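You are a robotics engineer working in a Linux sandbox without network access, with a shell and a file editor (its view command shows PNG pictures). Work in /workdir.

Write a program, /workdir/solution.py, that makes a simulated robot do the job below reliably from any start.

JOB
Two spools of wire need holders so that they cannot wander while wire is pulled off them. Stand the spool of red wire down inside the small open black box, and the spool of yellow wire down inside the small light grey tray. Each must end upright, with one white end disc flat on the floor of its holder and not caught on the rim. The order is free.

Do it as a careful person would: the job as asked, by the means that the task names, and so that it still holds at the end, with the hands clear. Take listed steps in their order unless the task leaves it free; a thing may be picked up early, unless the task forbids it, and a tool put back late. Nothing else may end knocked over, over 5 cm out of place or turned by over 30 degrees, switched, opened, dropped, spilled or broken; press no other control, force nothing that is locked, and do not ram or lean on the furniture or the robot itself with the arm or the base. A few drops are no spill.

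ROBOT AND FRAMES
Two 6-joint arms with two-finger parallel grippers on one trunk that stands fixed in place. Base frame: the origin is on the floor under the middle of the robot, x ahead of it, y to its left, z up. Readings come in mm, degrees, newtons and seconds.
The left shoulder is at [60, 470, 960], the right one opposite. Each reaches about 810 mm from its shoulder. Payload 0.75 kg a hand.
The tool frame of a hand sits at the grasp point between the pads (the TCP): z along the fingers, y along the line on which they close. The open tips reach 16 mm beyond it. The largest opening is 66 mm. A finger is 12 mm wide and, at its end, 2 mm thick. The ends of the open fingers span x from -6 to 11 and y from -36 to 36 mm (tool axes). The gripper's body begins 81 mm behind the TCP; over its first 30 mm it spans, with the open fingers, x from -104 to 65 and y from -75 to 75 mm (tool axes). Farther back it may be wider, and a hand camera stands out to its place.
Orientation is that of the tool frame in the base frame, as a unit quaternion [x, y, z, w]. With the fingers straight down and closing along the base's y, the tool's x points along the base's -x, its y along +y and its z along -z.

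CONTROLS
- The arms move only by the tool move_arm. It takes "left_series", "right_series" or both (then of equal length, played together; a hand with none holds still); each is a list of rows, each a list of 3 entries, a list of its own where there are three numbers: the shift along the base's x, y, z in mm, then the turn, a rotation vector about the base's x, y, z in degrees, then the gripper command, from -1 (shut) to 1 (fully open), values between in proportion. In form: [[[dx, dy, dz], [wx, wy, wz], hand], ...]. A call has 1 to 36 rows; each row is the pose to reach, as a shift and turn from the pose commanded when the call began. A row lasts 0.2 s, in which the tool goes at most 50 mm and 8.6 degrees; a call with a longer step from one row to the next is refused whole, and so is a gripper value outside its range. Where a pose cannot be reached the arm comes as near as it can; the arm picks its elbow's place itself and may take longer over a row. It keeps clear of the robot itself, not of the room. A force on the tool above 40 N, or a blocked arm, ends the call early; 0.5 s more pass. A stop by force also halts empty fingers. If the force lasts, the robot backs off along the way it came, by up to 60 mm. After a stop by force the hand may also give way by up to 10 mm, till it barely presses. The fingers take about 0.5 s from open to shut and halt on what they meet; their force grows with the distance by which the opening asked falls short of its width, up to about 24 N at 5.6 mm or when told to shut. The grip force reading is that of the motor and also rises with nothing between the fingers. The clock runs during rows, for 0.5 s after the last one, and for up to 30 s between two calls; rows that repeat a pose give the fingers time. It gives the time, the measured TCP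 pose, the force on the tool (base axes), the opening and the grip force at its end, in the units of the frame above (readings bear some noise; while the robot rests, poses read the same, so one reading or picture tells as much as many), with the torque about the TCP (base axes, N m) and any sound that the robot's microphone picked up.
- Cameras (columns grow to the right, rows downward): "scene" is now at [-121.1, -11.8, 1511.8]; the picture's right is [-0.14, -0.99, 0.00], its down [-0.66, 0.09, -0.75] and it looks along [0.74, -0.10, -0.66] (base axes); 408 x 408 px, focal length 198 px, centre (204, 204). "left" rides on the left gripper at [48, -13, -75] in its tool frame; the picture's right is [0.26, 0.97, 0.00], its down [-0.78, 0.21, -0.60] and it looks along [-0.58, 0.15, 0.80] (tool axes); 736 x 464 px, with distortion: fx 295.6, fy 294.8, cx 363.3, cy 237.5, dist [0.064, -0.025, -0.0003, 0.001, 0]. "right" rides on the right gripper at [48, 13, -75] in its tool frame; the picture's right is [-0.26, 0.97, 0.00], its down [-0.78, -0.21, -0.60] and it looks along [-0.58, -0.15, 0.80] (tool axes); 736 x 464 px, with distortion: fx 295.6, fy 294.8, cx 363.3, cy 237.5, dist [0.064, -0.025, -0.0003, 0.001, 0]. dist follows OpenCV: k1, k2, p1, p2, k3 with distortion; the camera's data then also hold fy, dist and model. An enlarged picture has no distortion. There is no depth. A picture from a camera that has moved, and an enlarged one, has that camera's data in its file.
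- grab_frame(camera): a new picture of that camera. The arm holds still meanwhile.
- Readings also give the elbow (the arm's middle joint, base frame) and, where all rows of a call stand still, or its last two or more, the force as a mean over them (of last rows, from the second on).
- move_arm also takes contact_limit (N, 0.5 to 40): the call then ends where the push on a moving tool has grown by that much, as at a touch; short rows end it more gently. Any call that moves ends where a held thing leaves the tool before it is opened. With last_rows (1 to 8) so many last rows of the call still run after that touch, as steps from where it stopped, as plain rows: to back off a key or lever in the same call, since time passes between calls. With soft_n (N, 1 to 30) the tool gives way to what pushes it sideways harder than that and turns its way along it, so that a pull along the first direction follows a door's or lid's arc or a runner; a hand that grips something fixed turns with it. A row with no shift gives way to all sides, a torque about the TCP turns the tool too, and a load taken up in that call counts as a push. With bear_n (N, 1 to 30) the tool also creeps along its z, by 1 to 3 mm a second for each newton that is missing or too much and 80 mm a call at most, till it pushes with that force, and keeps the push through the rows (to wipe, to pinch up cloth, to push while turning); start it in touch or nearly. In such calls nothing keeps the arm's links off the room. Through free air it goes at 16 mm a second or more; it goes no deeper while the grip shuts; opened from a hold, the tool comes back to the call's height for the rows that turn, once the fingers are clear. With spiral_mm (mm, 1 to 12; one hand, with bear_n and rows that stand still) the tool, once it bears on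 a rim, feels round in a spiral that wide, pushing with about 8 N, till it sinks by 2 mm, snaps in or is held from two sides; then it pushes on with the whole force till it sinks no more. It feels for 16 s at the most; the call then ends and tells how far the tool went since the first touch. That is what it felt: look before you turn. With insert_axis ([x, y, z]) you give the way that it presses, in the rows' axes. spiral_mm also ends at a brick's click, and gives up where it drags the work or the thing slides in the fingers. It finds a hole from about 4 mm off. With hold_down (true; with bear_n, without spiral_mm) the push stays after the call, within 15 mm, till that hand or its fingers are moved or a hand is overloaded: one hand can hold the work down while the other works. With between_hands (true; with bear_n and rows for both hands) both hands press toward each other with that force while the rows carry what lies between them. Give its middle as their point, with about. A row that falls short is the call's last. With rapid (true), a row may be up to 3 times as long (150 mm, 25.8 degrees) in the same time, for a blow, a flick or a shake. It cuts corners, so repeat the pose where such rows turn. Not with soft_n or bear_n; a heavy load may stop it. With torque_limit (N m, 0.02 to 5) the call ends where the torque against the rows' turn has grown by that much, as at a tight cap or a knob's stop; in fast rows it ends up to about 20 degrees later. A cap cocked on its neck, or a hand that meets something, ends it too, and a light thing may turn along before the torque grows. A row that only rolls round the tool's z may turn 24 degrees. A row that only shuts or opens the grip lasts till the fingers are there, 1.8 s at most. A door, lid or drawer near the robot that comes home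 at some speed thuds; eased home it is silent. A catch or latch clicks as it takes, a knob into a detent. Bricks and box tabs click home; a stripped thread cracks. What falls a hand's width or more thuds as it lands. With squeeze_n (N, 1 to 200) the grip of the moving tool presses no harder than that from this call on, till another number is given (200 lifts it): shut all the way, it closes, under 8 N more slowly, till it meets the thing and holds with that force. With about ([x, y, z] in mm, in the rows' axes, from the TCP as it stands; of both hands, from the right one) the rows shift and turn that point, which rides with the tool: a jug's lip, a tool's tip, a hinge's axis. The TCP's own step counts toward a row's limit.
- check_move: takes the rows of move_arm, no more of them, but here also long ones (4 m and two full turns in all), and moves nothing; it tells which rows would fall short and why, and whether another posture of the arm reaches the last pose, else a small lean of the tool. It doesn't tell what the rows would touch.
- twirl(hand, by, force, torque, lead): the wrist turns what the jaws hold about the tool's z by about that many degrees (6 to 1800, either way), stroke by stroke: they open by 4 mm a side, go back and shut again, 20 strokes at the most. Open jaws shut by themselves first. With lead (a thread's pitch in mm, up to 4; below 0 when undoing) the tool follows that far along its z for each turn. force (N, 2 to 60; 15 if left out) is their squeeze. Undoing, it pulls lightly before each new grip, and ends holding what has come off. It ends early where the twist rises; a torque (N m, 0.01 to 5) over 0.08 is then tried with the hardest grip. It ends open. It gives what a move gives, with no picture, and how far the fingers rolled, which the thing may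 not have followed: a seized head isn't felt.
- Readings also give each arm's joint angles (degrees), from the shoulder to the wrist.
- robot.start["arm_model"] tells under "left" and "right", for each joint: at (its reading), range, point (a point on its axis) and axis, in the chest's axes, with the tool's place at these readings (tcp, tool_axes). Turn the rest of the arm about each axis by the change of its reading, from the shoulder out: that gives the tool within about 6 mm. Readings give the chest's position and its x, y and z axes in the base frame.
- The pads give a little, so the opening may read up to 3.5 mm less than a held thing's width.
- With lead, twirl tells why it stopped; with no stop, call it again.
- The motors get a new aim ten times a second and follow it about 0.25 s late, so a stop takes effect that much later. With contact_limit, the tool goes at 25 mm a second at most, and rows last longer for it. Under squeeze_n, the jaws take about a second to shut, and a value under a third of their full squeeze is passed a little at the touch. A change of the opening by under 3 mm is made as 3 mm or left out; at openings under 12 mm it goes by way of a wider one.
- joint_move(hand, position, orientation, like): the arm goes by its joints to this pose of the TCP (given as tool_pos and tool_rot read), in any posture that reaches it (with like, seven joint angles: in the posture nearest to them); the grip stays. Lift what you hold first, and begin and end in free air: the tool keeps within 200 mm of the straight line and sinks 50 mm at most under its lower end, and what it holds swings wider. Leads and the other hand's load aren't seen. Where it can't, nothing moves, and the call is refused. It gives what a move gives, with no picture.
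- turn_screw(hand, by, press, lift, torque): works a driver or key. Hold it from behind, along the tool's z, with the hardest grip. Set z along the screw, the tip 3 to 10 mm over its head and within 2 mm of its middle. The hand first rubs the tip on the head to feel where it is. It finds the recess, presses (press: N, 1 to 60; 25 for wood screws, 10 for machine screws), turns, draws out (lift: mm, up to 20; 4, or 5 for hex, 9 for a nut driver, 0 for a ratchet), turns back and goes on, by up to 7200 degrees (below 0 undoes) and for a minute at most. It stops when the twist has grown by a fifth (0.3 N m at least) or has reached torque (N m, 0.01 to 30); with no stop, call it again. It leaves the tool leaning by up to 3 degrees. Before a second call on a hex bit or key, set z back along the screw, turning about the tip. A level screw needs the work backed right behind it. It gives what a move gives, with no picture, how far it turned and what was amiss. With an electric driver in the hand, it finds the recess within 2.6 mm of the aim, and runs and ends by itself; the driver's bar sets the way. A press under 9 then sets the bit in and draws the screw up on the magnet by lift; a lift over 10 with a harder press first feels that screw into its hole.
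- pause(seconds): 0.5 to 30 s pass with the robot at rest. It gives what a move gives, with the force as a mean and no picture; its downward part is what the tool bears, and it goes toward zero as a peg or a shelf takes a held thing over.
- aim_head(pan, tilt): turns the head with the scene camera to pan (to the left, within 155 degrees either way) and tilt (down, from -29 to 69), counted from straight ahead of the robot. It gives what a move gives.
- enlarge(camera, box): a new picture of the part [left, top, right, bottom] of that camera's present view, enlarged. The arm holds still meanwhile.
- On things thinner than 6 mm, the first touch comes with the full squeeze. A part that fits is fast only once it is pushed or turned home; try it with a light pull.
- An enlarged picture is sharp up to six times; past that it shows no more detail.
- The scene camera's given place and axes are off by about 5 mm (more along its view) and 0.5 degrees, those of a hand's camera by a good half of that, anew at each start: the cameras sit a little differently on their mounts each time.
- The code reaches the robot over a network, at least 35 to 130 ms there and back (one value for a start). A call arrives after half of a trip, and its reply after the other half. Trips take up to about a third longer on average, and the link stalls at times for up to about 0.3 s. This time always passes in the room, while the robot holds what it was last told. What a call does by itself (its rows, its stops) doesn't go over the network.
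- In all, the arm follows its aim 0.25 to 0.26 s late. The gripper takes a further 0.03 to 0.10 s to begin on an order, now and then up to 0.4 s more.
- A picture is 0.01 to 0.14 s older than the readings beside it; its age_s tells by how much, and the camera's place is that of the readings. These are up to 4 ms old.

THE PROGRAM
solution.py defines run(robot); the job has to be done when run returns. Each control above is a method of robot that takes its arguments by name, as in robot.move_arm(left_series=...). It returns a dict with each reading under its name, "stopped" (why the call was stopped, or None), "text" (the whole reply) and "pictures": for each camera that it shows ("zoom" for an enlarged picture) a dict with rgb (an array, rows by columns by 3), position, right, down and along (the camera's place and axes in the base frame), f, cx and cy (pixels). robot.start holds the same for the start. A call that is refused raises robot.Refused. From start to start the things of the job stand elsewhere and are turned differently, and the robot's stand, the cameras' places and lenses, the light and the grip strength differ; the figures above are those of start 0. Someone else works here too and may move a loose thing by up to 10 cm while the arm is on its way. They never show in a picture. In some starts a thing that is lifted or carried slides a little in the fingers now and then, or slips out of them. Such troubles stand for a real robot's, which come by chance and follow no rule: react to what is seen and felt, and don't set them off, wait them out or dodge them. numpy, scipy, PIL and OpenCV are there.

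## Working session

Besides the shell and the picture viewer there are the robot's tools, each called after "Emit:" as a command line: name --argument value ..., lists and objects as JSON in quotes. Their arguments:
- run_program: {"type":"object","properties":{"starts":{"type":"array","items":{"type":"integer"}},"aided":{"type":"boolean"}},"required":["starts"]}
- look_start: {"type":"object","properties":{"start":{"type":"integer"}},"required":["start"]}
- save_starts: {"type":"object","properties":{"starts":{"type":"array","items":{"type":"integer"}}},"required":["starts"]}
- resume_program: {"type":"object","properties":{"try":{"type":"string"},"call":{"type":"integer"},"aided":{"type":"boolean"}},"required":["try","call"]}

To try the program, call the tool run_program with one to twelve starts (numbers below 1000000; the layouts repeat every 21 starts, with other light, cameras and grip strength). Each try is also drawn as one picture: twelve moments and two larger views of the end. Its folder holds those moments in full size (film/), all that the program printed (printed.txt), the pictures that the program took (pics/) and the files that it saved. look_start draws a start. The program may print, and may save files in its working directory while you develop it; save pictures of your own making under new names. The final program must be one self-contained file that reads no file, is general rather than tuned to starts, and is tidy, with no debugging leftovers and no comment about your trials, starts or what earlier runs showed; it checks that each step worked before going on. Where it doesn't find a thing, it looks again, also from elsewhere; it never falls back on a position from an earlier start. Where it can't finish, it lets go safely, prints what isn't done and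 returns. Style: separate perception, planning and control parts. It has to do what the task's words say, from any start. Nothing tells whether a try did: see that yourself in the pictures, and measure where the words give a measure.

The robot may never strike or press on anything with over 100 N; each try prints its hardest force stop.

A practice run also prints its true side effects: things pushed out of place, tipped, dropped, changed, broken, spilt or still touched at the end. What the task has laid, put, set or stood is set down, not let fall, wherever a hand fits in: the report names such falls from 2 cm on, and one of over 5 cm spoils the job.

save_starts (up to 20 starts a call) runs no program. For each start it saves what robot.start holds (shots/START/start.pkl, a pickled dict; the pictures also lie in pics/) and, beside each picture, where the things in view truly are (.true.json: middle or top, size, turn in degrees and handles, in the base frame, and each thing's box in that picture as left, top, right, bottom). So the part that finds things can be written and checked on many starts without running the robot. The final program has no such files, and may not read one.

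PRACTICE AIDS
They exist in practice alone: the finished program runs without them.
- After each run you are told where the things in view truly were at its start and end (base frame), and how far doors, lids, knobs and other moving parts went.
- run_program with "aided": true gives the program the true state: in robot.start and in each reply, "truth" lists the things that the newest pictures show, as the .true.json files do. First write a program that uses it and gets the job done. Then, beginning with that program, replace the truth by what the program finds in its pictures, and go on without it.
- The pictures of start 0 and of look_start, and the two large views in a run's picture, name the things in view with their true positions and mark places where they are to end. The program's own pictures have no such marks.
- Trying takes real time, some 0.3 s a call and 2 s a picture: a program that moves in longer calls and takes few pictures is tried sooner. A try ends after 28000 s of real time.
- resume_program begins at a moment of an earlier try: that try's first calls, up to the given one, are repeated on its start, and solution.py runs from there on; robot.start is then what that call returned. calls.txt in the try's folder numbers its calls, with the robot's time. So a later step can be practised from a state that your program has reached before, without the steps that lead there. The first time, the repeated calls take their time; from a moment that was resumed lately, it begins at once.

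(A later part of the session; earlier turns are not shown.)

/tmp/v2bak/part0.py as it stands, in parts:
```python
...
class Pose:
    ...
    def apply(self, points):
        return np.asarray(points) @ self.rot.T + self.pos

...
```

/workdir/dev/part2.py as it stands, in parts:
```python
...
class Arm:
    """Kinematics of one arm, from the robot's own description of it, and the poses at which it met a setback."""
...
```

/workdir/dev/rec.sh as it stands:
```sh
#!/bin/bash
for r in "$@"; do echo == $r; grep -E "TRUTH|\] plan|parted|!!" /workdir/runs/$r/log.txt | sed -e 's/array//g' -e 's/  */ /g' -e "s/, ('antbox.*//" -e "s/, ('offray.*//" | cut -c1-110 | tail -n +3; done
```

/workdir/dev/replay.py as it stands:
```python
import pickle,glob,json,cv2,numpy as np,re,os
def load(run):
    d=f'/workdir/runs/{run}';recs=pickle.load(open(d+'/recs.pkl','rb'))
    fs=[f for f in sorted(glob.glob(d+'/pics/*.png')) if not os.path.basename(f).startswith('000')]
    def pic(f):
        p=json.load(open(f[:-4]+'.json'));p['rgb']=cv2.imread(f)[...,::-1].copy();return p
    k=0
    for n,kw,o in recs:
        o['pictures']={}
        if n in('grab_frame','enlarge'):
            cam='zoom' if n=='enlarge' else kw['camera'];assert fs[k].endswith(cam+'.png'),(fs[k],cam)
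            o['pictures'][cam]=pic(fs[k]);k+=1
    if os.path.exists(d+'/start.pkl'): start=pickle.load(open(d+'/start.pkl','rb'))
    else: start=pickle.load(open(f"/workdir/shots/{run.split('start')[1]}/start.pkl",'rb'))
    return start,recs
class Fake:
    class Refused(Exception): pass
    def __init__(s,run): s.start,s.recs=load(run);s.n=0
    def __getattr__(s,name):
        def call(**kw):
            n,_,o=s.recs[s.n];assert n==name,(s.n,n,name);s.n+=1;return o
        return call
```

```bash
cd /workdir/dev; ./rec.sh 019_start86 019_start91; grep -n "STOP" -B3 -A3 ../runs/019_start91/log.txt | cut -c1-330 | sed -e 's/  */ /g' | sed -n 8,16p
```

```text
== 019_start86
[26 48.6] parted [375.4 286.6 785.6] [-0. 1. 0.]
[29 57.6] TRUTH [('redool', [372.0, 289.0, 788.0], 90, -179.0), ('yelool', [271.0, -58.0, 779.0], 0, 13.0)
[31 57.6] plan red left False [386. 184. 760.] lean -25 gc 90.0 cost 116.28
[49 89.4] parted [386.9 183.2 783.9] [-1. -0.3 -0. ]
[52 95.3] TRUTH [('redool', [388.0, 185.0, 788.0], 90, 106.0), ('yelool', [271.0, -58.0, 779.0], 0, 13.0)
[54 95.3] plan red left False [374. 292. 760.] lean -50 gc 0.0 cost 47.61
[72 133.3] parted [375.8 290.8 786.2] [-0.3 0.2 0.9]
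[75 138.8] TRUTH [('redool', [371.0, 297.0, 779.0], 0, 46.0), ('yelool', [271.0, -58.0, 779.0], 0, 13.0)
[77 138.8] plan red left True [465.2 79.8 790. ] lean 0 gc 0.0 cost 0.17
[103 177.6] parted [461.8 84.4 781.8] [ 0. -0. 1.]
[105 183.2] TRUTH [('redool', [463.0, 87.0, 781.0], 0, 34.0), ('yelool', [271.0, -58.0, 779.0], 0, 13.0)
[108 183.2] TRUTH [('redool', [463.0, 87.0, 781.0], 0, 34.0), ('yelool', [271.0, -58.0, 779.0], 0, 13.0)
== 019_start91
[17 29.7] !! move_arm ['stopped in row 6 (right hand): the held thing left the tool; the commanded pose is now
[21 36.2] parted [335.7 -55. 811.2] [ 0. -0. -1.]
[23 42.2] TRUTH [('redool', [456.0, 232.0, 779.0], 0, 87.0), ('yelool', [332.0, -64.0, 779.0], 0, -77.0)
[25 42.2] plan yellow right False [ 350. -200. 760.] lean 50 gc 90.0 cost 159.83
[30 58.1] !! move_arm ["right hand out of reach, approached as far as the arm can: row 1 (row 1: the arm would
[32 59.4] !! move_arm ["right hand out of reach, approached as far as the arm can: row 3 (row 3: the arm would
[34 60.8] !! move_arm ["right hand out of reach, approached as far as the arm can: row 3 (row 3: the arm would
[38 71.8] TRUTH [('redool', [456.0, 232.0, 779.0], 0, 87.0), ('yelool', [332.0, -64.0, 779.0], 0, -77.0)
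[40 71.8] plan yellow right False [ 350. -200. 760.] lean 50 gc 90.0 cost 161.12
[59 107.1] parted [ 351.5 -198.8 793.9] [ 0.2 -1. 0. ]
[62 115.9] TRUTH [('redool', [456.0, 232.0, 779.0], 0, 87.0), ('yelool', [340.0, -206.0, 788.0], 90, -173.0)
[65 115.9] plan yellow right False [ 474. -264. 760.] lean -25 gc 90.0 cost 118.31
[77 139.7] !! move_arm ['stopped in row 7 (right hand): the held thing left the tool; the commanded pose is no
[81 146.2] parted [ 318. -203.4 819.8] [-0.3 1. -0. ]
[83 150.4] TRUTH [('redool', [456.0, 232.0, 779.0], 0, 87.0), ('yelool', [339.0, -210.0, 779.0], 180, 138.0)
[86 150.4] TRUTH [('redool', [456.0, 232.0, 779.0], 0, 87.0), ('yelool', [339.0, -210.0, 779.0], 180, 138.0)
--
50-[33 59.4] fit Spool sup 1.00 n 126 d [-0. -0. 0.3 0. 0. -0. ] merit 88
51-[33 59.4] pick miss 0.0 [ 1.6 0.4 31.4] turn [-0.7 0.3 0.4]
52-[34 60.8] !! move_arm ["right hand out of reach, approached as far as the arm can: row 3 (row 3: the arm would meet the robot's body; short by 9.0 mm and 0.0 degrees)"]
53:[34 60.8] move right 5 to [314.2 -41.8 830.6] err [-17.8 10. 23.8 0.8 -0.2 -0.5] dq [-2.27 2.09 1.31 -1.53 -3.54 0.3 ] qerr [ 2.23 -2.07 -1.34 1.56 3.44 -0.2 ] band [0.18 1.44 0.45 0.08 0.25 0.16] gap 65.9 STOP
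54-[36 64.2] move right 7 to [282.3 -23.3 864.1] err [ 1.4 1.8 -6.7 -0.8 -0.6 0. ] dq [ 4.06 -2.41 -4.11 2.36 7.21 -1.85] qerr [ 0.09 1.45 -0.91 -0.67 0.28 0.23] band [0.18 1.51 0.45 0.08 0.25 0.16] gap 65.9 
55-[37 71.8] move right 24 to [ 236.8 -386.4 1010.1] err [-13.2 -6.4 0.1 -0.2 -1.1 -2.4] dq [-53.65 -70.77 53.44 42.31 -0.17 89.61] qerr [ 0.66 -3.68 2.48 -0.7 0.29 3.13] band [0.18 1.49 0.44 0.08 0.25 0.16] gap 65.9 
56-[38 71.8] TRUTH [('redool', [456.0, 232.0, 779.0], 0, 87.0), ('yelool', [332.0, -64.0, 779.0], 0, -77.0), ('antbox', [391.0, 114.0, 775.0], 0, -156.0)]
--
```

View /workdir/runs/019_start91/film.png

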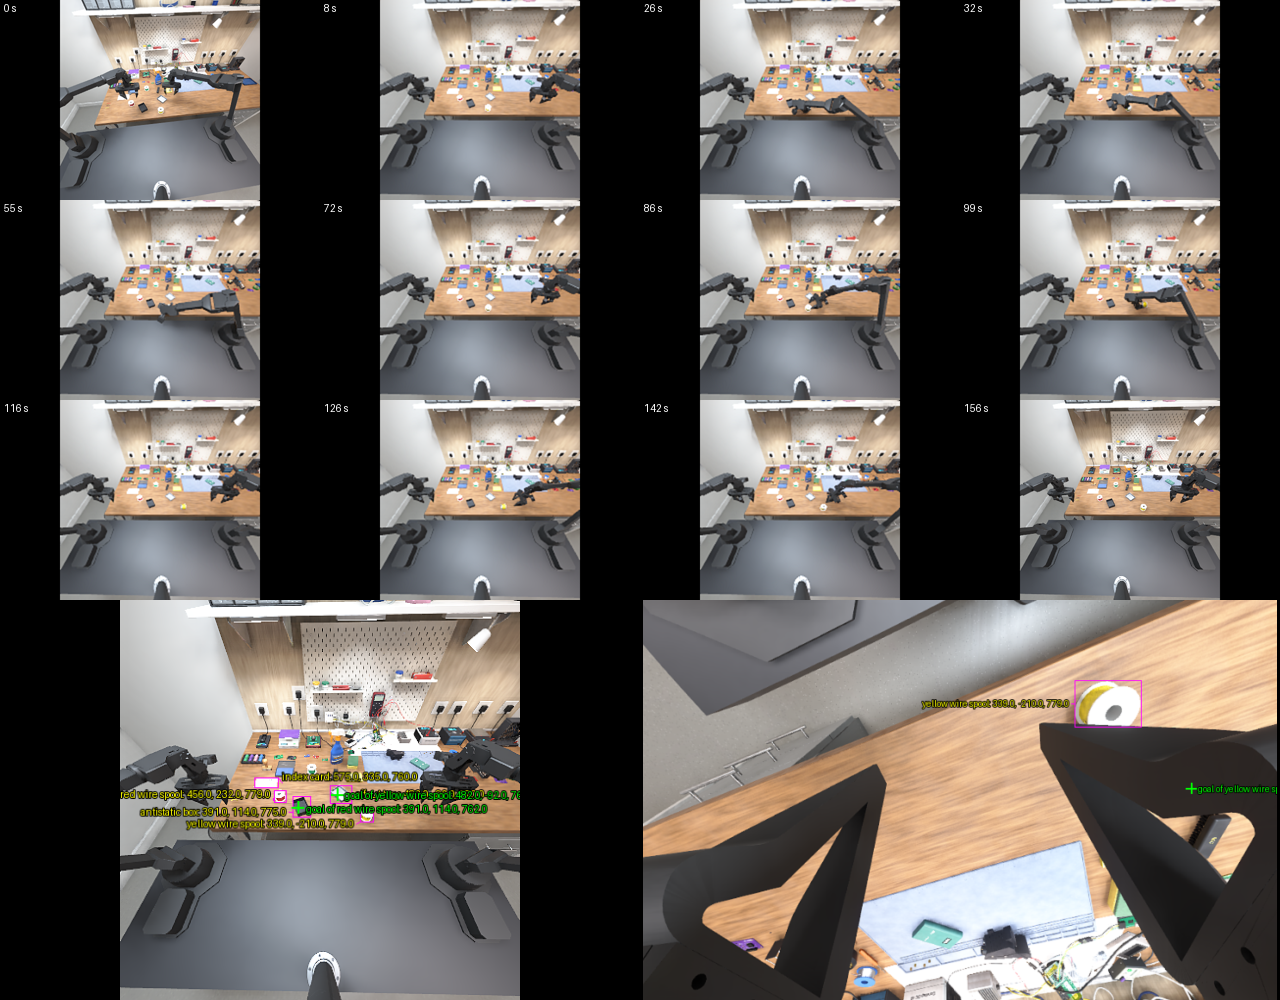

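```bash
cd /workdir/dev; grep -l "robot's body" ../runs/*/log.txt; python3 - <<'EOF'
import pickle,sys
from part3 import *
import replay
np.set_printoptions(precision=0,suppress=True)
start=pickle.load(open('../runs/019_start91/start.pkl','rb'));recs=pickle.load(open('../runs/019_start91/recs.pkl','rb'))
arm=Arm(start,'right');print('wrist in tool',arm.wrist)
for i in range(25,36):
    n,kw,o=recs[i]
    if n=='move_arm':
        p=Pose(Rotation.from_quat(o['right_tool_rot']).as_matrix(),np.array(o['right_tool_pos']))
        print(i+1,p.pos,'lean %.0f'%(180-p.tilt),'wrist',p.apply(arm.wrist),'elbow',o['right_elbow'],'back',p.apply([-104,0,-90]),p.apply([65,0,-90]),'body' in o['text'])
# lowest wrists in all other runs
import glob
W=[]
for d in glob.glob('../runs/01*'):
    try: recs=pickle.load(open(d+'/recs.pkl','rb'))
    except: continue
    for n,kw,o in recs:
        if n=='move_arm' and 'body' not in o['text']:
            s=list(kw)[0].split('_')[0];p=Pose(Rotation.from_quat(o[s+'_tool_rot']).as_matrix(),np.array(o[s+'_tool_pos']));W.append(p.apply(arm.wrist))
W=np.array(W)
for lo in range(880,1060,20):
    m=(W[:,2]>=lo)&(W[:,2]<lo+20)
    if m.any(): print(lo,m.sum(),W[m][np.argsort(W[m,0])[:2]].tolist().__repr__()[:0],W[m][np.argsort(W[m,0])[:2]].ravel())
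EOF
```

```text
../runs/019_start91/log.txt
wrist in tool [  -0.    0. -200.]
26 [283. -56. 857.] lean 40 wrist [ 165.   -2. 1009.] elbow [109.1, -251.0, 1168.2] back [158.   1. 858.] [275. -52. 967.] False
28 [314. -42. 830.] lean 43 wrist [192.  18. 976.] elbow [125.1, -227.0, 1134.9] back [188.  15. 825.] [303. -33. 940.] False
30 [314. -42. 830.] lean 43 wrist [192.  18. 976.] elbow [124.9, -227.0, 1134.0] back [189.  15. 825.] [303. -33. 940.] True
32 [314. -42. 831.] lean 43 wrist [192.  19. 977.] elbow [126.0, -227.1, 1134.0] back [189.  15. 826.] [303. -33. 941.] True
34 [314. -42. 831.] lean 43 wrist [192.  19. 977.] elbow [126.0, -227.1, 1134.0] back [189.  15. 826.] [303. -33. 941.] True
35 [314. -42. 830.] lean 43 wrist [193.  19. 977.] elbow [126.0, -227.1, 1134.0] back [189.  15. 826.] [303. -33. 941.] False
36 [282. -23. 864.] lean 44 wrist [ 159.   39. 1008.] elbow [107.1, -226.0, 1138.2] back [157.  34. 857.] [270. -13. 974.] False
900 4  [313. -33. 915. 374. 117. 917.]
920 5  [314. -32. 923. 316. -34. 925.]
940 36  [192.  50. 948. 195. -39. 951.]
960 68  [181.  44. 966. 183. -36. 966.]
980 245  [202. -41. 993. 203.  57. 993.]
1000 418  [ 143.   39. 1013.  152.   -0. 1012.]
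1020 246  [ 168.   30. 1035.  171.   26. 1034.]
1040 283  [ 247.  -44. 1042.  257.  -48. 1043.]
```

```bash
cd /workdir; ls; ls dev; wc -l dev/part*.py; cat dev/wrapper.py; cat dev/build.py
```

```text
dev
lay.py
pics
runs
shots
solution.py
start0
__pycache__
an1.py
an2.py
an3.py
an4.py
an5.py
base.py
build.py
devtrace.py
ed.py
fin.py
fr008.pkl
harness.py
hold
kin.py
lg.sh
mont.py
ovm.py
part0.py
part1.py
part2.py
part3.py
part4.py
rec.sh
replay.py
scen.json
seq008.pkl
slips.py
spool
summ.py
t1.py
t10.py
t11.py
t12.py
t13.py
t14.py
t15.py
t16.py
t17.py
t18.py
t19.py
t2.py
t20.py
t3.py
t4.py
t5.py
t6.py
t7.py
t8.py
t9.py
v1
v2
v3
viz.py
wrapper.py
wrapper_h.py
  124 dev/part0.py
  580 dev/part1.py
  297 dev/part2.py
  281 dev/part3.py
  190 dev/part4.py
 1472 total
import sys
sys.path.insert(0,'/workdir/dev')
import devtrace, part4
def run(robot): devtrace.run_traced(part4,robot)
"""concatenate the parts into one self-contained solution"""
import sys
out=open('/workdir/dev/part0.py').read().rstrip('\n')+'\n'
for i in range(1,5):
    s=open(f'/workdir/dev/part{i}.py').read().split('#---\n',1)[1]
    s='\n'.join(l for l in s.split('\n') if not l.strip().startswith('note('))
    out+='\n\n'+s.strip('\n')+'\n'
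dst=sys.argv[1] if len(sys.argv)>1 else '/workdir/solution.py'
open(dst,'w').write(out)
compile(out,dst,'exec')
print(dst,len(out.split('\n')),'lines; longest',max(map(len,out.split('\n'))))
```

```bash
cd /workdir; cat dev/part0.py dev/part1.py
```

```text
"""Stand the red wire spool in the black box and the yellow one in the grey tray.

The head camera finds the things; the hand camera then measures the spool and its
holder against models of their shapes and steers the hand in small steps.
Lengths are in mm and angles in degrees, in the robot's base frame unless noted.
"""
from dataclasses import dataclass

import cv2
import numpy as np
from scipy.spatial.transform import Rotation

UP = np.array([0.0, 0.0, 1.0])
BENCH_Z = 760.0
WORK_AREA = ((150.0, 720.0), (-600.0, 600.0))


# =============================================================================
# Geometry
# =============================================================================

def turn(vector):
    """Rotation matrix of a rotation vector."""
    return Rotation.from_rotvec(vector, degrees=True).as_matrix()


def turn_vector(matrix):
    """Rotation vector of a rotation matrix."""
    return Rotation.from_matrix(matrix).as_rotvec(degrees=True)


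def turn_onto(a, b):
    """Smallest rotation that takes the unit vector a onto the unit vector b."""
    axis = np.cross(a, b)
    sine = np.linalg.norm(axis)
    return turn(axis / max(sine, 1e-12) * np.degrees(np.arctan2(sine, a @ b)))


def swing(axis, a, b):
    """Angle by which a must turn about the unit axis to point as b does."""
    return float(np.degrees(np.arctan2(axis @ np.cross(a, b), a @ b - (a @ axis) * (b @ axis))))


def unit(vectors):
    return vectors / np.maximum(np.linalg.norm(vectors, axis=-1, keepdims=True), 1e-9)


def heading(vector):
    return float(np.degrees(np.arctan2(vector[1], vector[0])))


def wrap(angle, period=360.0):
    return (angle + period / 2) % period - period / 2


def ring(count, radius=1.0, z=0.0):
    """Points on a level circle about the origin."""
    angles = np.linspace(0, 2 * np.pi, count, endpoint=False)
    return np.stack([radius * np.cos(angles), radius * np.sin(angles), np.full(count, z)], axis=1)


def grid(*axes):
    return np.stack(np.meshgrid(*axes, indexing="ij"), axis=-1).reshape(-1, len(axes))


def square(half, step, heights=(0.0,)):
    """Shifts that cover a level square."""
    steps = np.arange(-half, half + step / 2, step)
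    return grid(steps, steps, heights)


def ramp(value, zero, one):
    return np.clip((value - zero) / (one - zero), 0.0, 1.0)


@dataclass
class Pose:
    rot: np.ndarray
    pos: np.ndarray

    @staticmethod
    def level(pos, yaw=0.0):
        return Pose(turn(UP * yaw), np.array(pos, float))

    def __matmul__(self, other):
        return Pose(self.rot @ other.rot, self.apply(other.pos))

    def apply(self, points):
        return np.asarray(points) @ self.rot.T + self.pos

    def local(self, points):
        return (np.asarray(points) - self.pos) @ self.rot

    def inverse(self):
        return Pose(self.rot.T, -self.pos @ self.rot)

    def shifted(self, shift):
        return Pose(self.rot, self.pos + shift)

    def spun(self, angle):
        """This pose turned about its own z."""
        return Pose(self.rot @ turn(UP * angle), self.pos)

    def flipped(self):
        return Pose(self.rot * [1, -1, -1], self.pos)

    def stepped(self, step):
        """This pose after a shift (step[:3]) and a turn about its own origin (step[3:])."""
        return Pose(turn(step[3:]) @ self.rot, self.pos + step[:3])

    def step_to(self, other):
        return np.r_[other.pos - self.pos, turn_vector(other.rot @ self.rot.T)]

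    @property
    def axis(self):
        return self.rot[:, 2]

    @property
    def yaw(self):
        return heading(self.rot[:, 0])

    @property
    def tilt(self):
        return float(np.degrees(np.arccos(np.clip(self.axis[2], -1, 1))))
from part0 import *
def note(*a): HOOK[0](*a)
HOOK=[lambda *a: None]
#---

# =============================================================================
# Perception
# =============================================================================

RED = np.array([1.0, 0.0, 0.0])
BLUE = np.array([0.0, 0.0, 1.0])
GREY = np.ones(3) / 3
WARMTH = RED - BLUE

# How far a thing's shift and turn may be expected to differ from what is assumed.
STANDING = [20.0, 20.0, 0.01, 0.01, 0.01, 20.0]
AT_KNOWN_HEIGHT = [20.0, 20.0, 0.01, 15.0, 15.0, 15.0]


class View:
    """A picture freed of distortion, with its camera and soft maps of what the pixels show."""

    def __init__(self, picture):
        rgb = np.asarray(picture["rgb"], np.float32)
        self.f = picture["f"]
        self.centre = np.array([picture["cx"], picture["cy"]]) - 0.5
        self.clear = np.ones(rgb.shape[:2], np.float32)
        if "dist" in picture:
            ideal = np.array([[self.f, 0, self.centre[0]], [0, self.f, self.centre[1]], [0, 0, 1]])
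            lens = ideal.copy()
            lens[1, 1] = picture.get("fy", self.f)
            dist = np.asarray(picture["dist"], float)
            rgb = cv2.undistort(rgb, lens, dist, None, ideal)
            self.clear = np.float32(cv2.undistort(self.clear, lens, dist, None, ideal) > 0.99)
        axes = np.array([picture["right"], picture["down"], picture["along"]]).T
        self.camera = Pose(Rotation.from_matrix(axes).as_matrix(), np.array(picture["position"], float))
        self.rgb = cv2.GaussianBlur(rgb, (0, 0), 0.6)
        self._classify()

    def _classify(self):
        """Colour classes, all measured against the wooden bench top in the same picture."""
        r, g, b = np.moveaxis(self.rgb, -1, 0)
        warmth = (r - b) / (r + b + 40)
        hue = (g - b) / np.maximum(r - b, 1)
        wooden = (warmth > 0.08) & (hue > 0.25) & (hue < 0.7) & (r > 70)
        if wooden.sum() < 200:
            wooden = self.clear > 0
        wood_warmth = max(float(np.median(warmth[wooden])), 0.08)
        self.level = float(np.median(r[wooden]))
        self.warm = ramp(warmth, 0.3 * wood_warmth, 0.65 * wood_warmth)
        self.dark = ramp(r, 0.62 * self.level, 0.45 * self.level)
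        self.black = self.dark * ramp(warmth, 0.8 * wood_warmth, 0.5 * wood_warmth)
        self.pale = (1 - self.warm) * (1 - self.dark)
        self.blue = b / self.level
        self.wire = {
            "red": ramp(warmth, 0.12, 0.22) * ramp(hue, 0.25, 0.12),
            "yellow": ramp(warmth, 0.12, 0.22) * ramp(hue, 0.62, 0.75) * ramp(hue, 1.4, 1.2),
        }
        self.wood = self.warm * (1 - self.dark) * ramp(hue, 0.2, 0.28) * ramp(hue, 0.75, 0.67)

    def project(self, points):
        local = self.camera.local(points)
        return self.f * local[..., :2] / np.maximum(local[..., 2:], 1.0) + self.centre

    def scale(self, point):
        """Pixels per mm at a point."""
        return self.f / max(self.camera.local(point)[2], 1.0)

    @staticmethod
    def sample(image, pixels):
        """Values at a two-dimensional array of pixel places; zero outside the picture."""
        return cv2.remap(np.float32(image), np.float32(pixels), None, cv2.INTER_LINEAR)

    def mean(self, image, points, unseen=0.5):
        """Mean of an image over each row of points, leaving out hidden ones."""
        if not points.size:
            return np.full(len(points), unseen)
        pixels = self.project(points)
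        seen = self.sample(self.clear, pixels)
        slack = 0.03 * points.shape[1] + 0.5
        return ((self.sample(image, pixels) * seen).sum(1) + slack * unseen) / (seen.sum(1) + slack)

    def hide(self, pose, hulls):
        """Blank out a thing made of convex hulls, so that it is not taken for what lies behind it."""
        for hull in hulls:
            outline = cv2.convexHull(np.int32(np.round(self.project(pose.apply(hull)))))
            cv2.fillConvexPoly(self.clear, outline, 0.0)


@dataclass
class Edges:
    """Points on a model's visible edges.

    `rise` weighs R, G and B into a value that grows toward `across`; any other change counts by `doubt`.
    """
    points: np.ndarray
    along: np.ndarray
    across: np.ndarray
    rise: np.ndarray
    weight: np.ndarray
    doubt: np.ndarray

    @staticmethod
    def make(points, along, across, rise, weight=1.0, doubt=0.0, keep=slice(None)):
        vectors = (np.broadcast_to(part, points.shape)[keep] for part in (points, along, across, rise))
        return Edges(*vectors, *(np.full(len(points), part)[keep] for part in (weight, doubt)))

    @staticmethod
    def join(groups):
        return Edges(*(np.concatenate(parts) for parts in zip(*(vars(group).values() for group in groups))))

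    def contrast(self, changes):
        """How well each of a row of colour changes suits each point."""
        return np.maximum(np.einsum("nkc,nc->nk", changes, self.rise),
                          self.doubt[:, None] * np.linalg.norm(changes, axis=2))


class Spool:
    """Two white discs with wire between them. The origin is its middle, z its axis."""
    RADIUS, HALF, DISC, HOLE, CORE = 27.9, 19.0, 2.0, 8.7, 23.0
    INNER = HALF - DISC
    WIRE, BORE, NOTHING, WHITE = range(4)
    DRUMS = ((INNER, HALF, RADIUS, WHITE), (-HALF, -INNER, RADIUS, WHITE), (-INNER, INNER, CORE, WIRE))

    def __init__(self, colour=None):
        self.colour = colour

    @classmethod
    def hang(cls, rot):
        """How far the lowest point of a spool so turned lies below its middle."""
        return float(cls.HALF * abs(rot[2, 2]) + cls.RADIUS * np.linalg.norm(rot[:2, 2]))

    @classmethod
    def hulls(cls, margin=0.0):
        return [np.concatenate([ring(32, radius + margin, z) for z in (low - margin / 2, high + margin / 2)])
                for low, high, radius, _ in cls.DRUMS]

    def _trace(self, eye, points):
        """What the ray from the eye through each point meets first."""
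        rays = points - eye + 1e-9
        spread, toward = (rays[:, :2] ** 2).sum(1), -rays[:, :2] @ eye[:2]
        kind, nearest = np.full(len(rays), self.NOTHING), np.full(len(rays), 1e3)
        for low, high, radius, surface in self.DRUMS:
            chord = np.sqrt(np.maximum(toward ** 2 - spread * (eye[:2] @ eye[:2] - radius ** 2), 0.0))
            ends = np.sort((np.array([low, high]) - eye[2]) / rays[:, 2:], axis=1)
            enter = np.maximum(ends[:, 0], (toward - chord) / spread)
            first = (enter < np.minimum(ends[:, 1], (toward + chord) / spread)) & (enter < nearest)
            kind[first], nearest[first] = surface, enter[first]
        off_axis = np.linalg.norm(eye[:2] + nearest[:, None] * rays[:, :2], axis=1)
        return np.where((kind == self.WHITE) & (off_axis < self.HOLE), self.BORE, kind)

    @staticmethod
    def _shade(pose):
        """From 0 for discs that face the light above to 1 for discs on edge, which may look dark grey."""
        return float(ramp(np.linalg.norm(pose.axis[:2]), 0.4, 0.8))

    def _contour(self, eye, shade, points, along, weight):
        """Those points that show as a clean edge. The later of the surfaces' numbers is the bluer side."""
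        across = unit(np.cross(along, points - eye))
        sides = [self._trace(eye, points + step * across) for step in (-1.2, -0.05, 0.05, 1.2)]
        clean = (sides[0] == sides[1]) & (sides[1] != sides[2]) & (sides[2] == sides[3])
        across *= np.sign(sides[2] - sides[1])[:, None]
        return Edges.make(points, along, across, BLUE - 0.7 * shade * RED, weight, 0.3 * shade, clean)

    def edges(self, pose, view):
        eye, shade, groups = pose.local(view.camera.pos), self._shade(pose), []
        for count, radius, heights, weight in ((72, self.RADIUS, (self.HALF, self.INNER), 1.0),
                                               (36, self.HOLE, (self.HALF,), 1.0),
                                               (72, self.CORE, (self.INNER,), 0.5)):
            points = np.concatenate([ring(count, radius, end * z) for z in heights for end in (1, -1)])
            groups.append(self._contour(eye, shade, points, np.cross(UP, points) / radius, weight))
        flank = np.degrees(np.arccos(self.CORE / max(np.linalg.norm(eye[:2]), self.CORE)))
        line = grid([self.CORE], [0.0], np.linspace(-14.0, 14.0, 12))
        points = np.concatenate([line @ turn(UP * (heading(eye) + angle)).T for angle in (flank, -flank)])
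        return Edges.join(groups + [self._contour(eye, shade, points, UP, 0.5)])

    def _patches(self, pose, view):
        """Points that show in the picture well inside each kind of surface, and just outside the spool."""
        eye = pose.local(view.camera.pos)
        points = square(42, 1.5).reshape(57, 57, 3) @ turn_onto(UP, unit(eye)).T
        kinds = self._trace(eye, points.reshape(-1, 3)).reshape(57, 57)
        near = cv2.dilate(np.uint8(kinds != self.NOTHING), np.ones((9, 9), np.uint8))
        masks = [cv2.erode(np.uint8(kinds == kind), np.ones((3, 3), np.uint8)) & near for kind in range(4)]
        return [pose.apply(points[::2, ::2][mask[::2, ::2] > 0]) for mask in masks]

    def likeness(self, view, pose, shifts):
        """How much the picture looks like this spool at each shift of the pose, from 0 to 1."""
        patches = self._patches(pose, view)
        wire, bore, around, white = (points + shifts[:, None] for points in patches)
        bright = np.maximum(view.mean(view.blue, white, 1.0), 0.05)
        colour = view.wire.get(self.colour, np.zeros_like(view.blue))
        shade = self._shade(pose)
        outline = ramp(view.mean(view.blue, around) / bright, 1.0, 0.5)
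        if shade:
            outline += shade * (0.5 + 0.5 * view.mean(view.warm, around) - outline)
        marks = [view.mean(colour, wire),
                 ramp(view.mean(view.blue, bore) / bright, 0.95, 0.6),
                 outline * (1 - view.mean(colour, around, 0.0)),
                 view.mean(1 - view.warm if shade > 0.5 else view.pale, white)]
        weights = np.sqrt([len(points) for points in patches]) * [bool(self.colour), 1 - shade, 1, 1]
        return np.average(marks, axis=0, weights=weights) ** 2

    def wire_share(self, view, pose):
        """The share of the wire in sight that has this spool's colour; one half if none is in sight."""
        return float(view.mean(view.wire[self.colour], self._patches(pose, view)[self.WIRE][None])[0])


class Holder:
    """An open oblong box. The origin is the middle of the rim, x its long direction."""
    WALL = FLOOR = 2.0
    NORMALS = np.array([[1.0, 0, 0], [0, 1.0, 0], [-1.0, 0, 0], [0, -1.0, 0]])

    def __init__(self, name, length, width, height, black, lean_limit):
        self.name, self.height, self.black, self.lean_limit = name, height, black, lean_limit
        self.half = np.array([length / 2, width / 2, 0.0])
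        self.play = self.half[:2] - self.WALL - Spool.RADIUS
        self.depth = height - self.FLOOR
        self.toward_bench = RED - 0.7 * BLUE if black else WARMTH

    def _line(self, normal, inset, z, spacing=2.5):
        along = np.cross(UP, normal)
        reach = np.abs(along) @ self.half - max(inset, 0.0) - 2.0
        places = np.linspace(-reach, reach, int(2 * reach / spacing) + 1)[:, None]
        return normal * (np.abs(normal) @ self.half - inset) + places * along + z * UP

    def walls(self):
< truncated lines 351-405 >
...np.concatenate([self._line(normal, inset, z, 9.0) for inset in (-2.5, -6.0)])
            sides.append(mean(own, inside) * mean(other, outside))
        return np.mean(sides, axis=0)


class Fingers:
    """The two wedge-shaped fingers as their own camera sees them, in the tool frame."""
    TIP_Z = 16.0
    OUTLINE = (((8.5, -0.1, 16.0), (0.4, -0.1, 16.0), 10, (0.0, -1.0, 0.0)),
               ((-2.2, 0.2, 13.0), (-10.0, 2.3, -9.0), 14, (0.0, -1.0, 0.0)),
               ((10.3, 0.0, 13.0), (12.5, 16.9, -9.0), 14, (0.0, 1.0, 1.0)))

    def __init__(self, gap):
        self.pad = np.array([0.0, gap / 2, 0.0])

    def edges(self, pose, view):
        groups = []
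        for mirror in ([1, 1, 1], [1, -1, 1]):
            for start, end, count, outward in self.OUTLINE:
                points = (np.linspace(start, end, count) + self.pad) * mirror
                groups.append(Edges.make(points, unit(points[1] - points[0]), np.multiply(outward, mirror), RED))
        return Edges.join(groups)

    def hulls(self):
        tip = grid([-2.5, 11.5], [-1.2, 3.5], [self.TIP_Z + 1]) + self.pad
        root = grid([-23.0, 21.0], [2.5, 27.0], [-35.0]) + self.pad
        knuckle = grid([-34.0, 29.0], [3.0, 27.0], [-60.0]) + self.pad
        return [np.concatenate(pair) * mirror for pair in ((tip, root), (root, knuckle))
                for mirror in ([1, 1, 1], [1, -1, 1])]


HOLDERS = {"red": Holder("black box", 90.0, 65.0, 30.0, black=True, lean_limit=20.0),
           "yellow": Holder("grey tray", 90.0, 70.0, 20.0, black=False, lean_limit=30.0)}
SPOOLS = {colour: Spool(colour) for colour in HOLDERS}


@dataclass
class Fit:
    """A model's pose in a picture, the share and number of its main edge points found, and the worth of all."""
    pose: Pose
    support: float
    count: int
    merit: float

    def good(self, support=0.6, count=25):
        return self.support >= support and self.count >= count


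def match_edges(view, edges, pose, reach):
    """Look across each model edge for the picture's edge, up to `reach` pixels away."""
    pixels = view.project(pose.apply(edges.points))
    along = unit(view.project(pose.apply(edges.points + 0.1 * edges.along)) - pixels)
    normals = along[:, ::-1] * [1, -1]
    across = view.project(pose.apply(edges.points + 0.1 * edges.across)) - pixels
    normals *= np.where((normals * across).sum(1) < 0, -1.0, 1.0)[:, None]

    offsets = np.arange(-reach - 1.5, reach + 1.51, 0.5)
    places = pixels[:, None] + offsets[:, None] * normals[:, None]
    colours = sum(view.sample(view.rgb, places + side * along[:, None]) for side in (-1.5, 0, 1.5)) / 3
    slope = edges.contrast((colours[:, 4:] - colours[:, :-4]) / view.level)
    clear = view.sample(view.clear, places) > 0.99
    usable = clear[:, 4:] & clear[:, :-4]
    before, here, after = slope[:, :-2], slope[:, 1:-1], slope[:, 2:]
    peaks = (here >= before) & (here > after) & usable[:, :-2] & usable[:, 2:]
    merit = np.where(peaks, here, 0) * np.exp(-0.5 * (offsets[3:-3] / reach) ** 2)
    pick = np.arange(len(pixels)), merit.argmax(1)
    bend = np.minimum(before[pick] - 2 * here[pick] + after[pick], -1e-9)
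    offset = offsets[3:-3][pick[1]] + 0.25 * np.clip((before[pick] - after[pick]) / bend, -1, 1)
    strength = ramp(here[pick] * peaks[pick], 0.015, 0.08)
    visible = usable[:, usable.shape[1] // 2]
    return pixels + offset[:, None] * normals, normals, strength * visible, visible


def fit_model(view, model, pose, freedom, reach, prior=None):
    """Move a model till its edges lie on the picture's.

    `freedom` tells how far the shift and the turn may be expected to differ from `prior`,
    `reach` how many mm from the model's edges the search begins. A spool is kept from turning about its axis.
    """
    prior = prior or pose
    stiffness = 1 / np.asarray(freedom, float) ** 2
    first = float(np.clip(reach * view.scale(pose.pos), 2.5, 16.0))
    for pixels in np.geomspace(first, 2.0, 6):
        edges = model.edges(pose, view)
        found, normals, strength, visible = match_edges(view, edges, pose, np.ceil(pixels))

        def misses(trial):
            return ((view.project(trial.apply(edges.points)) - found) * normals).sum(1)

        for limit in np.array([1.5, 1.0, 0.7]) * pixels:
            miss = misses(pose)
            slopes = np.stack([(misses(pose.stepped(step)) - miss) / 0.01 for step in 0.01 * np.eye(6)], axis=1)
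            weight = edges.weight * strength * np.maximum(1 - (miss / limit) ** 2, 0) ** 2
            normal_matrix = slopes.T @ (weight[:, None] * slopes) + np.diag(stiffness)
            if isinstance(model, Spool):
                normal_matrix[3:, 3:] += 1e4 * np.outer(pose.axis, pose.axis)
            pull = slopes.T @ (weight * miss) + stiffness * prior.step_to(pose)
            pose = pose.stepped(-np.linalg.solve(normal_matrix, pull))
    miss, main = np.abs(misses(pose)), visible & (edges.weight == 1.0)
    hits = int((main & (strength > 0.3) & (miss < 1.2)).sum())
    merit = (edges.weight * (strength * ramp(miss, 1.5, 0.3) - 0.3 * visible)).sum()
    return Fit(pose, hits / max(main.sum(), 1), hits, merit - 0.5 * stiffness @ prior.step_to(pose) ** 2)


def search(view, model, poses, shifts):
    """Of all shifts of all poses, the one whose colours suit the picture best, with its likeness."""
    scores = np.array([model.likeness(view, pose, shifts) for pose in poses])
    which, where = np.unravel_index(scores.argmax(), scores.shape)
    return poses[which].shifted(shifts[where]), float(scores.max())


def search_edges(view, model, poses, shifts):
    """Of all shifts of all poses, the one at which the most edge points show and the fewest are missing."""
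    scores = []
    for pose in poses:
        edges = model.edges(pose, view)
        inner, outer = (view.project(pose.apply(edges.points + step * edges.across)[:, None] + shifts)
                        for step in (-1.0, 1.0))
        contrast = edges.contrast((view.sample(view.rgb, outer) - view.sample(view.rgb, inner)) / view.level)
        visible = view.sample(view.clear, inner) * view.sample(view.clear, outer)
        scores.append(edges.weight @ (visible * (ramp(contrast, 0.015, 0.08) - 0.3)))
    which, where = np.unravel_index(np.argmax(scores), np.shape(scores))
    return poses[which].shifted(shifts[where])


def bench_map(view, image, z):
    """Points 4 mm apart over the work area at height z, and what an image shows at them."""
    xs, ys = (np.arange(low, high, 4.0) for low, high in WORK_AREA)
    points = grid(xs, ys, [z]).reshape(len(xs), len(ys), 3)
    return points, view.sample(image * view.clear, view.project(points))


def spots(view, image, z, count):
    """Places at height z where a patch of about a spool's size stands out in an image."""
    points, values = bench_map(view, image, z)
    values = cv2.GaussianBlur(values, (0, 0), 4) - cv2.GaussianBlur(values, (0, 0), 12)
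    places = []
    while len(places) < count and values.max() > 0.03:
        places.append(points[np.unravel_index(values.argmax(), values.shape)])
        values[np.linalg.norm(points - places[-1], axis=-1) < 45] = 0
    return places


def free_places(view):
    """Points on the bench with bare wood all around them, and how far that reaches."""
    points, wood = bench_map(view, view.wood, BENCH_Z)
    bare = np.pad(np.uint8(cv2.medianBlur(wood, 3) > 0.3), 1)
    room = 4.0 * cv2.distanceTransform(bare, cv2.DIST_L2, 5)[1:-1, 1:-1]
    return points[room > 55], room[room > 55]


def find_standing(view):
    """All spools, of any colour, that stand upright on the bench or in a holder."""
    found, model = [], Spool()
    for spot in spots(view, view.pale * np.minimum(view.blue, 1.0), BENCH_Z + 2 * Spool.HALF, 20):
        pose, likeness = search(view, model, [Pose.level(spot - Spool.HALF * UP)], square(30, 3))
        if likeness > 0.55:
            fit = fit_model(view, model, pose, STANDING, 4)
            if fit.good(0.65) and all(np.linalg.norm(fit.pose.pos - other.pos) > 40 for other in found):
                found.append(fit.pose)
    return found


def attitudes(place):
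    """Poses with the axis in all directions, about 15 degrees apart."""
    poses = [Pose.level(place)]
    for tilt in range(15, 91, 15):
        for direction in ring(round(24 * np.sin(np.radians(tilt)))):
            poses.append(Pose(turn(direction * tilt), place))
    return poses


def find_spool(view, model, place):
    """The pose of this spool near a place, standing, leaning or lying, or None."""
    pose, _ = search(view, model, attitudes(place), square(24, 4))
    pose, _ = search(view, model, attitudes(pose.pos), square(4, 2))
    fit = fit_model(view, model, pose, AT_KNOWN_HEIGHT, 4)
    likeness = model.likeness(view, fit.pose, np.zeros((1, 3)))[0]
    note('spool', view, model, fit, pose)
    note('  likeness', likeness, 'wire', model.wire_share(view, fit.pose), 'tilt', fit.pose.tilt)
    if not (fit.good(0.5) and likeness > 0.4 and model.wire_share(view, fit.pose) > 0.3):
        return None
    pose = fit.pose if fit.pose.tilt <= 90 else fit.pose.flipped()
    rot = np.eye(3) if pose.tilt < 9 else pose.rot
    sight = pose.pos - view.camera.pos
    return Pose(rot, pose.pos + sight * (BENCH_Z + Spool.hang(rot) - pose.pos[2]) / sight[2])


def head_first(spool, last):
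    """The pose with its axis toward the end that was on top, judged from the spool's last known pose.

    Both ends look alike, but a standing spool tips over head first, away from where it was.
    """
    away = (spool.pos - last.pos) * [1, 1, 0] * last.axis[2]
    return spool if spool.tilt < 9 or spool.axis @ (away + 25 * last.axis) > 0 else spool.flipped()


def find_holder(view, holder, spools):
    """The holder's pose, or None. The spools must have been blanked out in the view."""
    seeds = spots(view, view.dark if holder.black else view.pale, BENCH_Z + holder.height / 2, 12)
    candidates = []
    for x, y, _ in seeds + [spool.pos for spool in spools]:
        poses = [Pose.level([x, y, BENCH_Z + holder.height], yaw) for yaw in range(0, 180, 12)]
        candidates.append(search(view, holder, poses, square(20, 4)))
    best, best_merit = None, 0.0
    for pose, _ in sorted(candidates, key=lambda candidate: -candidate[1])[:3]:
        fit = fit_model(view, holder, pose, STANDING, 5)
        likeness = holder.likeness(view, fit.pose, np.zeros((1, 3)))[0]
        if fit.good(0.65) and likeness > 0.45 and likeness * fit.support > best_merit:
            best, best_merit = fit.pose, likeness * fit.support
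    return best


@dataclass
class Scene:
    """What is on the bench: spools by colour, holders by their spool's colour, other spools, and free places."""
    spools: dict
    holders: dict
    others: list
    free: tuple

    def shows(self, colour):
        return colour in self.spools and colour in self.holders

    def seated(self, colour):
        return self.shows(colour) and HOLDERS[colour].seats(self.holders[colour], self.spools[colour], slack=10.0)

    def other_spools(self, colour):
        return self.others + [pose for name, pose in self.spools.items() if name != colour]

    def obstacles(self, colour):
        """Points on all things but the spool of this colour."""
        points = [pose.apply(np.concatenate(Spool.hulls())[::2]) for pose in self.other_spools(colour)]
        points += [pose.apply(HOLDERS[name].walls()) for name, pose in self.holders.items()]
        return np.concatenate(points + [np.zeros((1, 3))])


def read_view(scene, view, closer):
    """Add to the scene what it lacks and this view shows. `closer` gives a closer view of a point."""
    standing = find_standing(view)
    for colour, model in SPOOLS.items():
        seeds = [pose.pos for pose in standing if model.wire_share(view, pose) > 0.6]
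        seeds += spots(view, view.wire[colour], BENCH_Z + 25, 6)
        for seed in seeds:
            if colour not in scene.spools and (pose := find_spool(closer(seed), model, seed)):
                scene.spools[colour] = pose
    for pose in standing:
        if all(np.linalg.norm(pose.pos - known.pos) > 45 for known in scene.other_spools(None)):
            scene.others.append(pose)
    spools = standing + [pose for pose in scene.spools.values() if pose.tilt > 1]
    for pose in spools:
        view.hide(pose, Spool.hulls(1.5))
    for colour, holder in HOLDERS.items():
        if colour not in scene.holders and (pose := find_holder(view, holder, spools)):
            scene.holders[colour] = pose


def track_spool(view, model, pose, tool, known):
    """The pose of a loose spool near `pose` in a hand's picture, or None. `known` tells that it is very near."""
    fit = fit_model(view, model, pose, [2, 2, 2, 1.5, 1.5, 1.5], 3) if known else None
    if not (fit and fit.good(0.55)):
        shifts = square(34, 2, np.arange(-24.0, 13, 6)) @ tool.rot.T
        guesses = search(view, model, [pose], shifts[::3])[0], search_edges(view, model, [pose], shifts)
        fits = [fit_model(view, model, guess, [20, 20, 20, 6, 6, 6], 5) for guess in guesses]
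        note('search', [(round(f.support, 2), round(f.merit)) for f in fits])
        fit = max(fits, key=lambda fit: fit.merit)
    note('fit', view, model, fit, pose)
    return fit.pose if fit.good(0.5) and model.wire_share(view, fit.pose) > 0.2 else None


def track_held(view, model, pose, tool):
    """The pose of a spool that was at `pose` between the fingers and may have slid or swung, or None."""
    fit = fit_model(view, model, pose, [3, 3, 3, 3, 3, 3], 4)
    if not fit.good(0.7):
        swung = [tool @ Pose(turn([0.0, angle, 0.0]), np.zeros(3)) @ tool.inverse() @ pose
                 for angle in range(-40, 41, 8)]
        shifts = grid(np.arange(-12.0, 13, 3), [0.0], np.arange(-9.0, 16, 3)) @ tool.rot.T
        refit = fit_model(view, model, search(view, model, swung, shifts)[0], [5, 5, 5, 6, 6, 6], 4)
        fit = refit if refit.support > fit.support + 0.1 else fit
    note('held', view, model, fit, pose)
    return fit.pose if fit.good(0.5) else None


def track_holder(view, holder, pose, known):
    """The pose of a holder near `pose` in a hand's picture, or None. `known` tells that it is very near."""
    level = Pose.level([*pose.pos[:2], BENCH_Z + holder.height], pose.yaw)

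    def best_fit(distance, angle):
        """Fits from several places, since the two edges of a rim are easily taken for each other."""
        turned = [level.spun(step) for step in range(-angle, angle + 1, 3)]
        guess = search_edges(view, holder, turned, square(distance, 2))
        fits = (fit_model(view, holder, guess.shifted(shift), [10, 10, 1, 1, 1, 5], 1.5, prior=guess)
                for shift in square(4, 2) @ guess.rot.T)
        return max(fits, key=lambda fit: fit.merit)

    fit = best_fit(8, 3) if known else None
    if not (fit and fit.good(0.7)):
        fit = best_fit(34, 12)
    note('fit', view, holder, fit, level)
    return fit.pose if fit.good() else None
```

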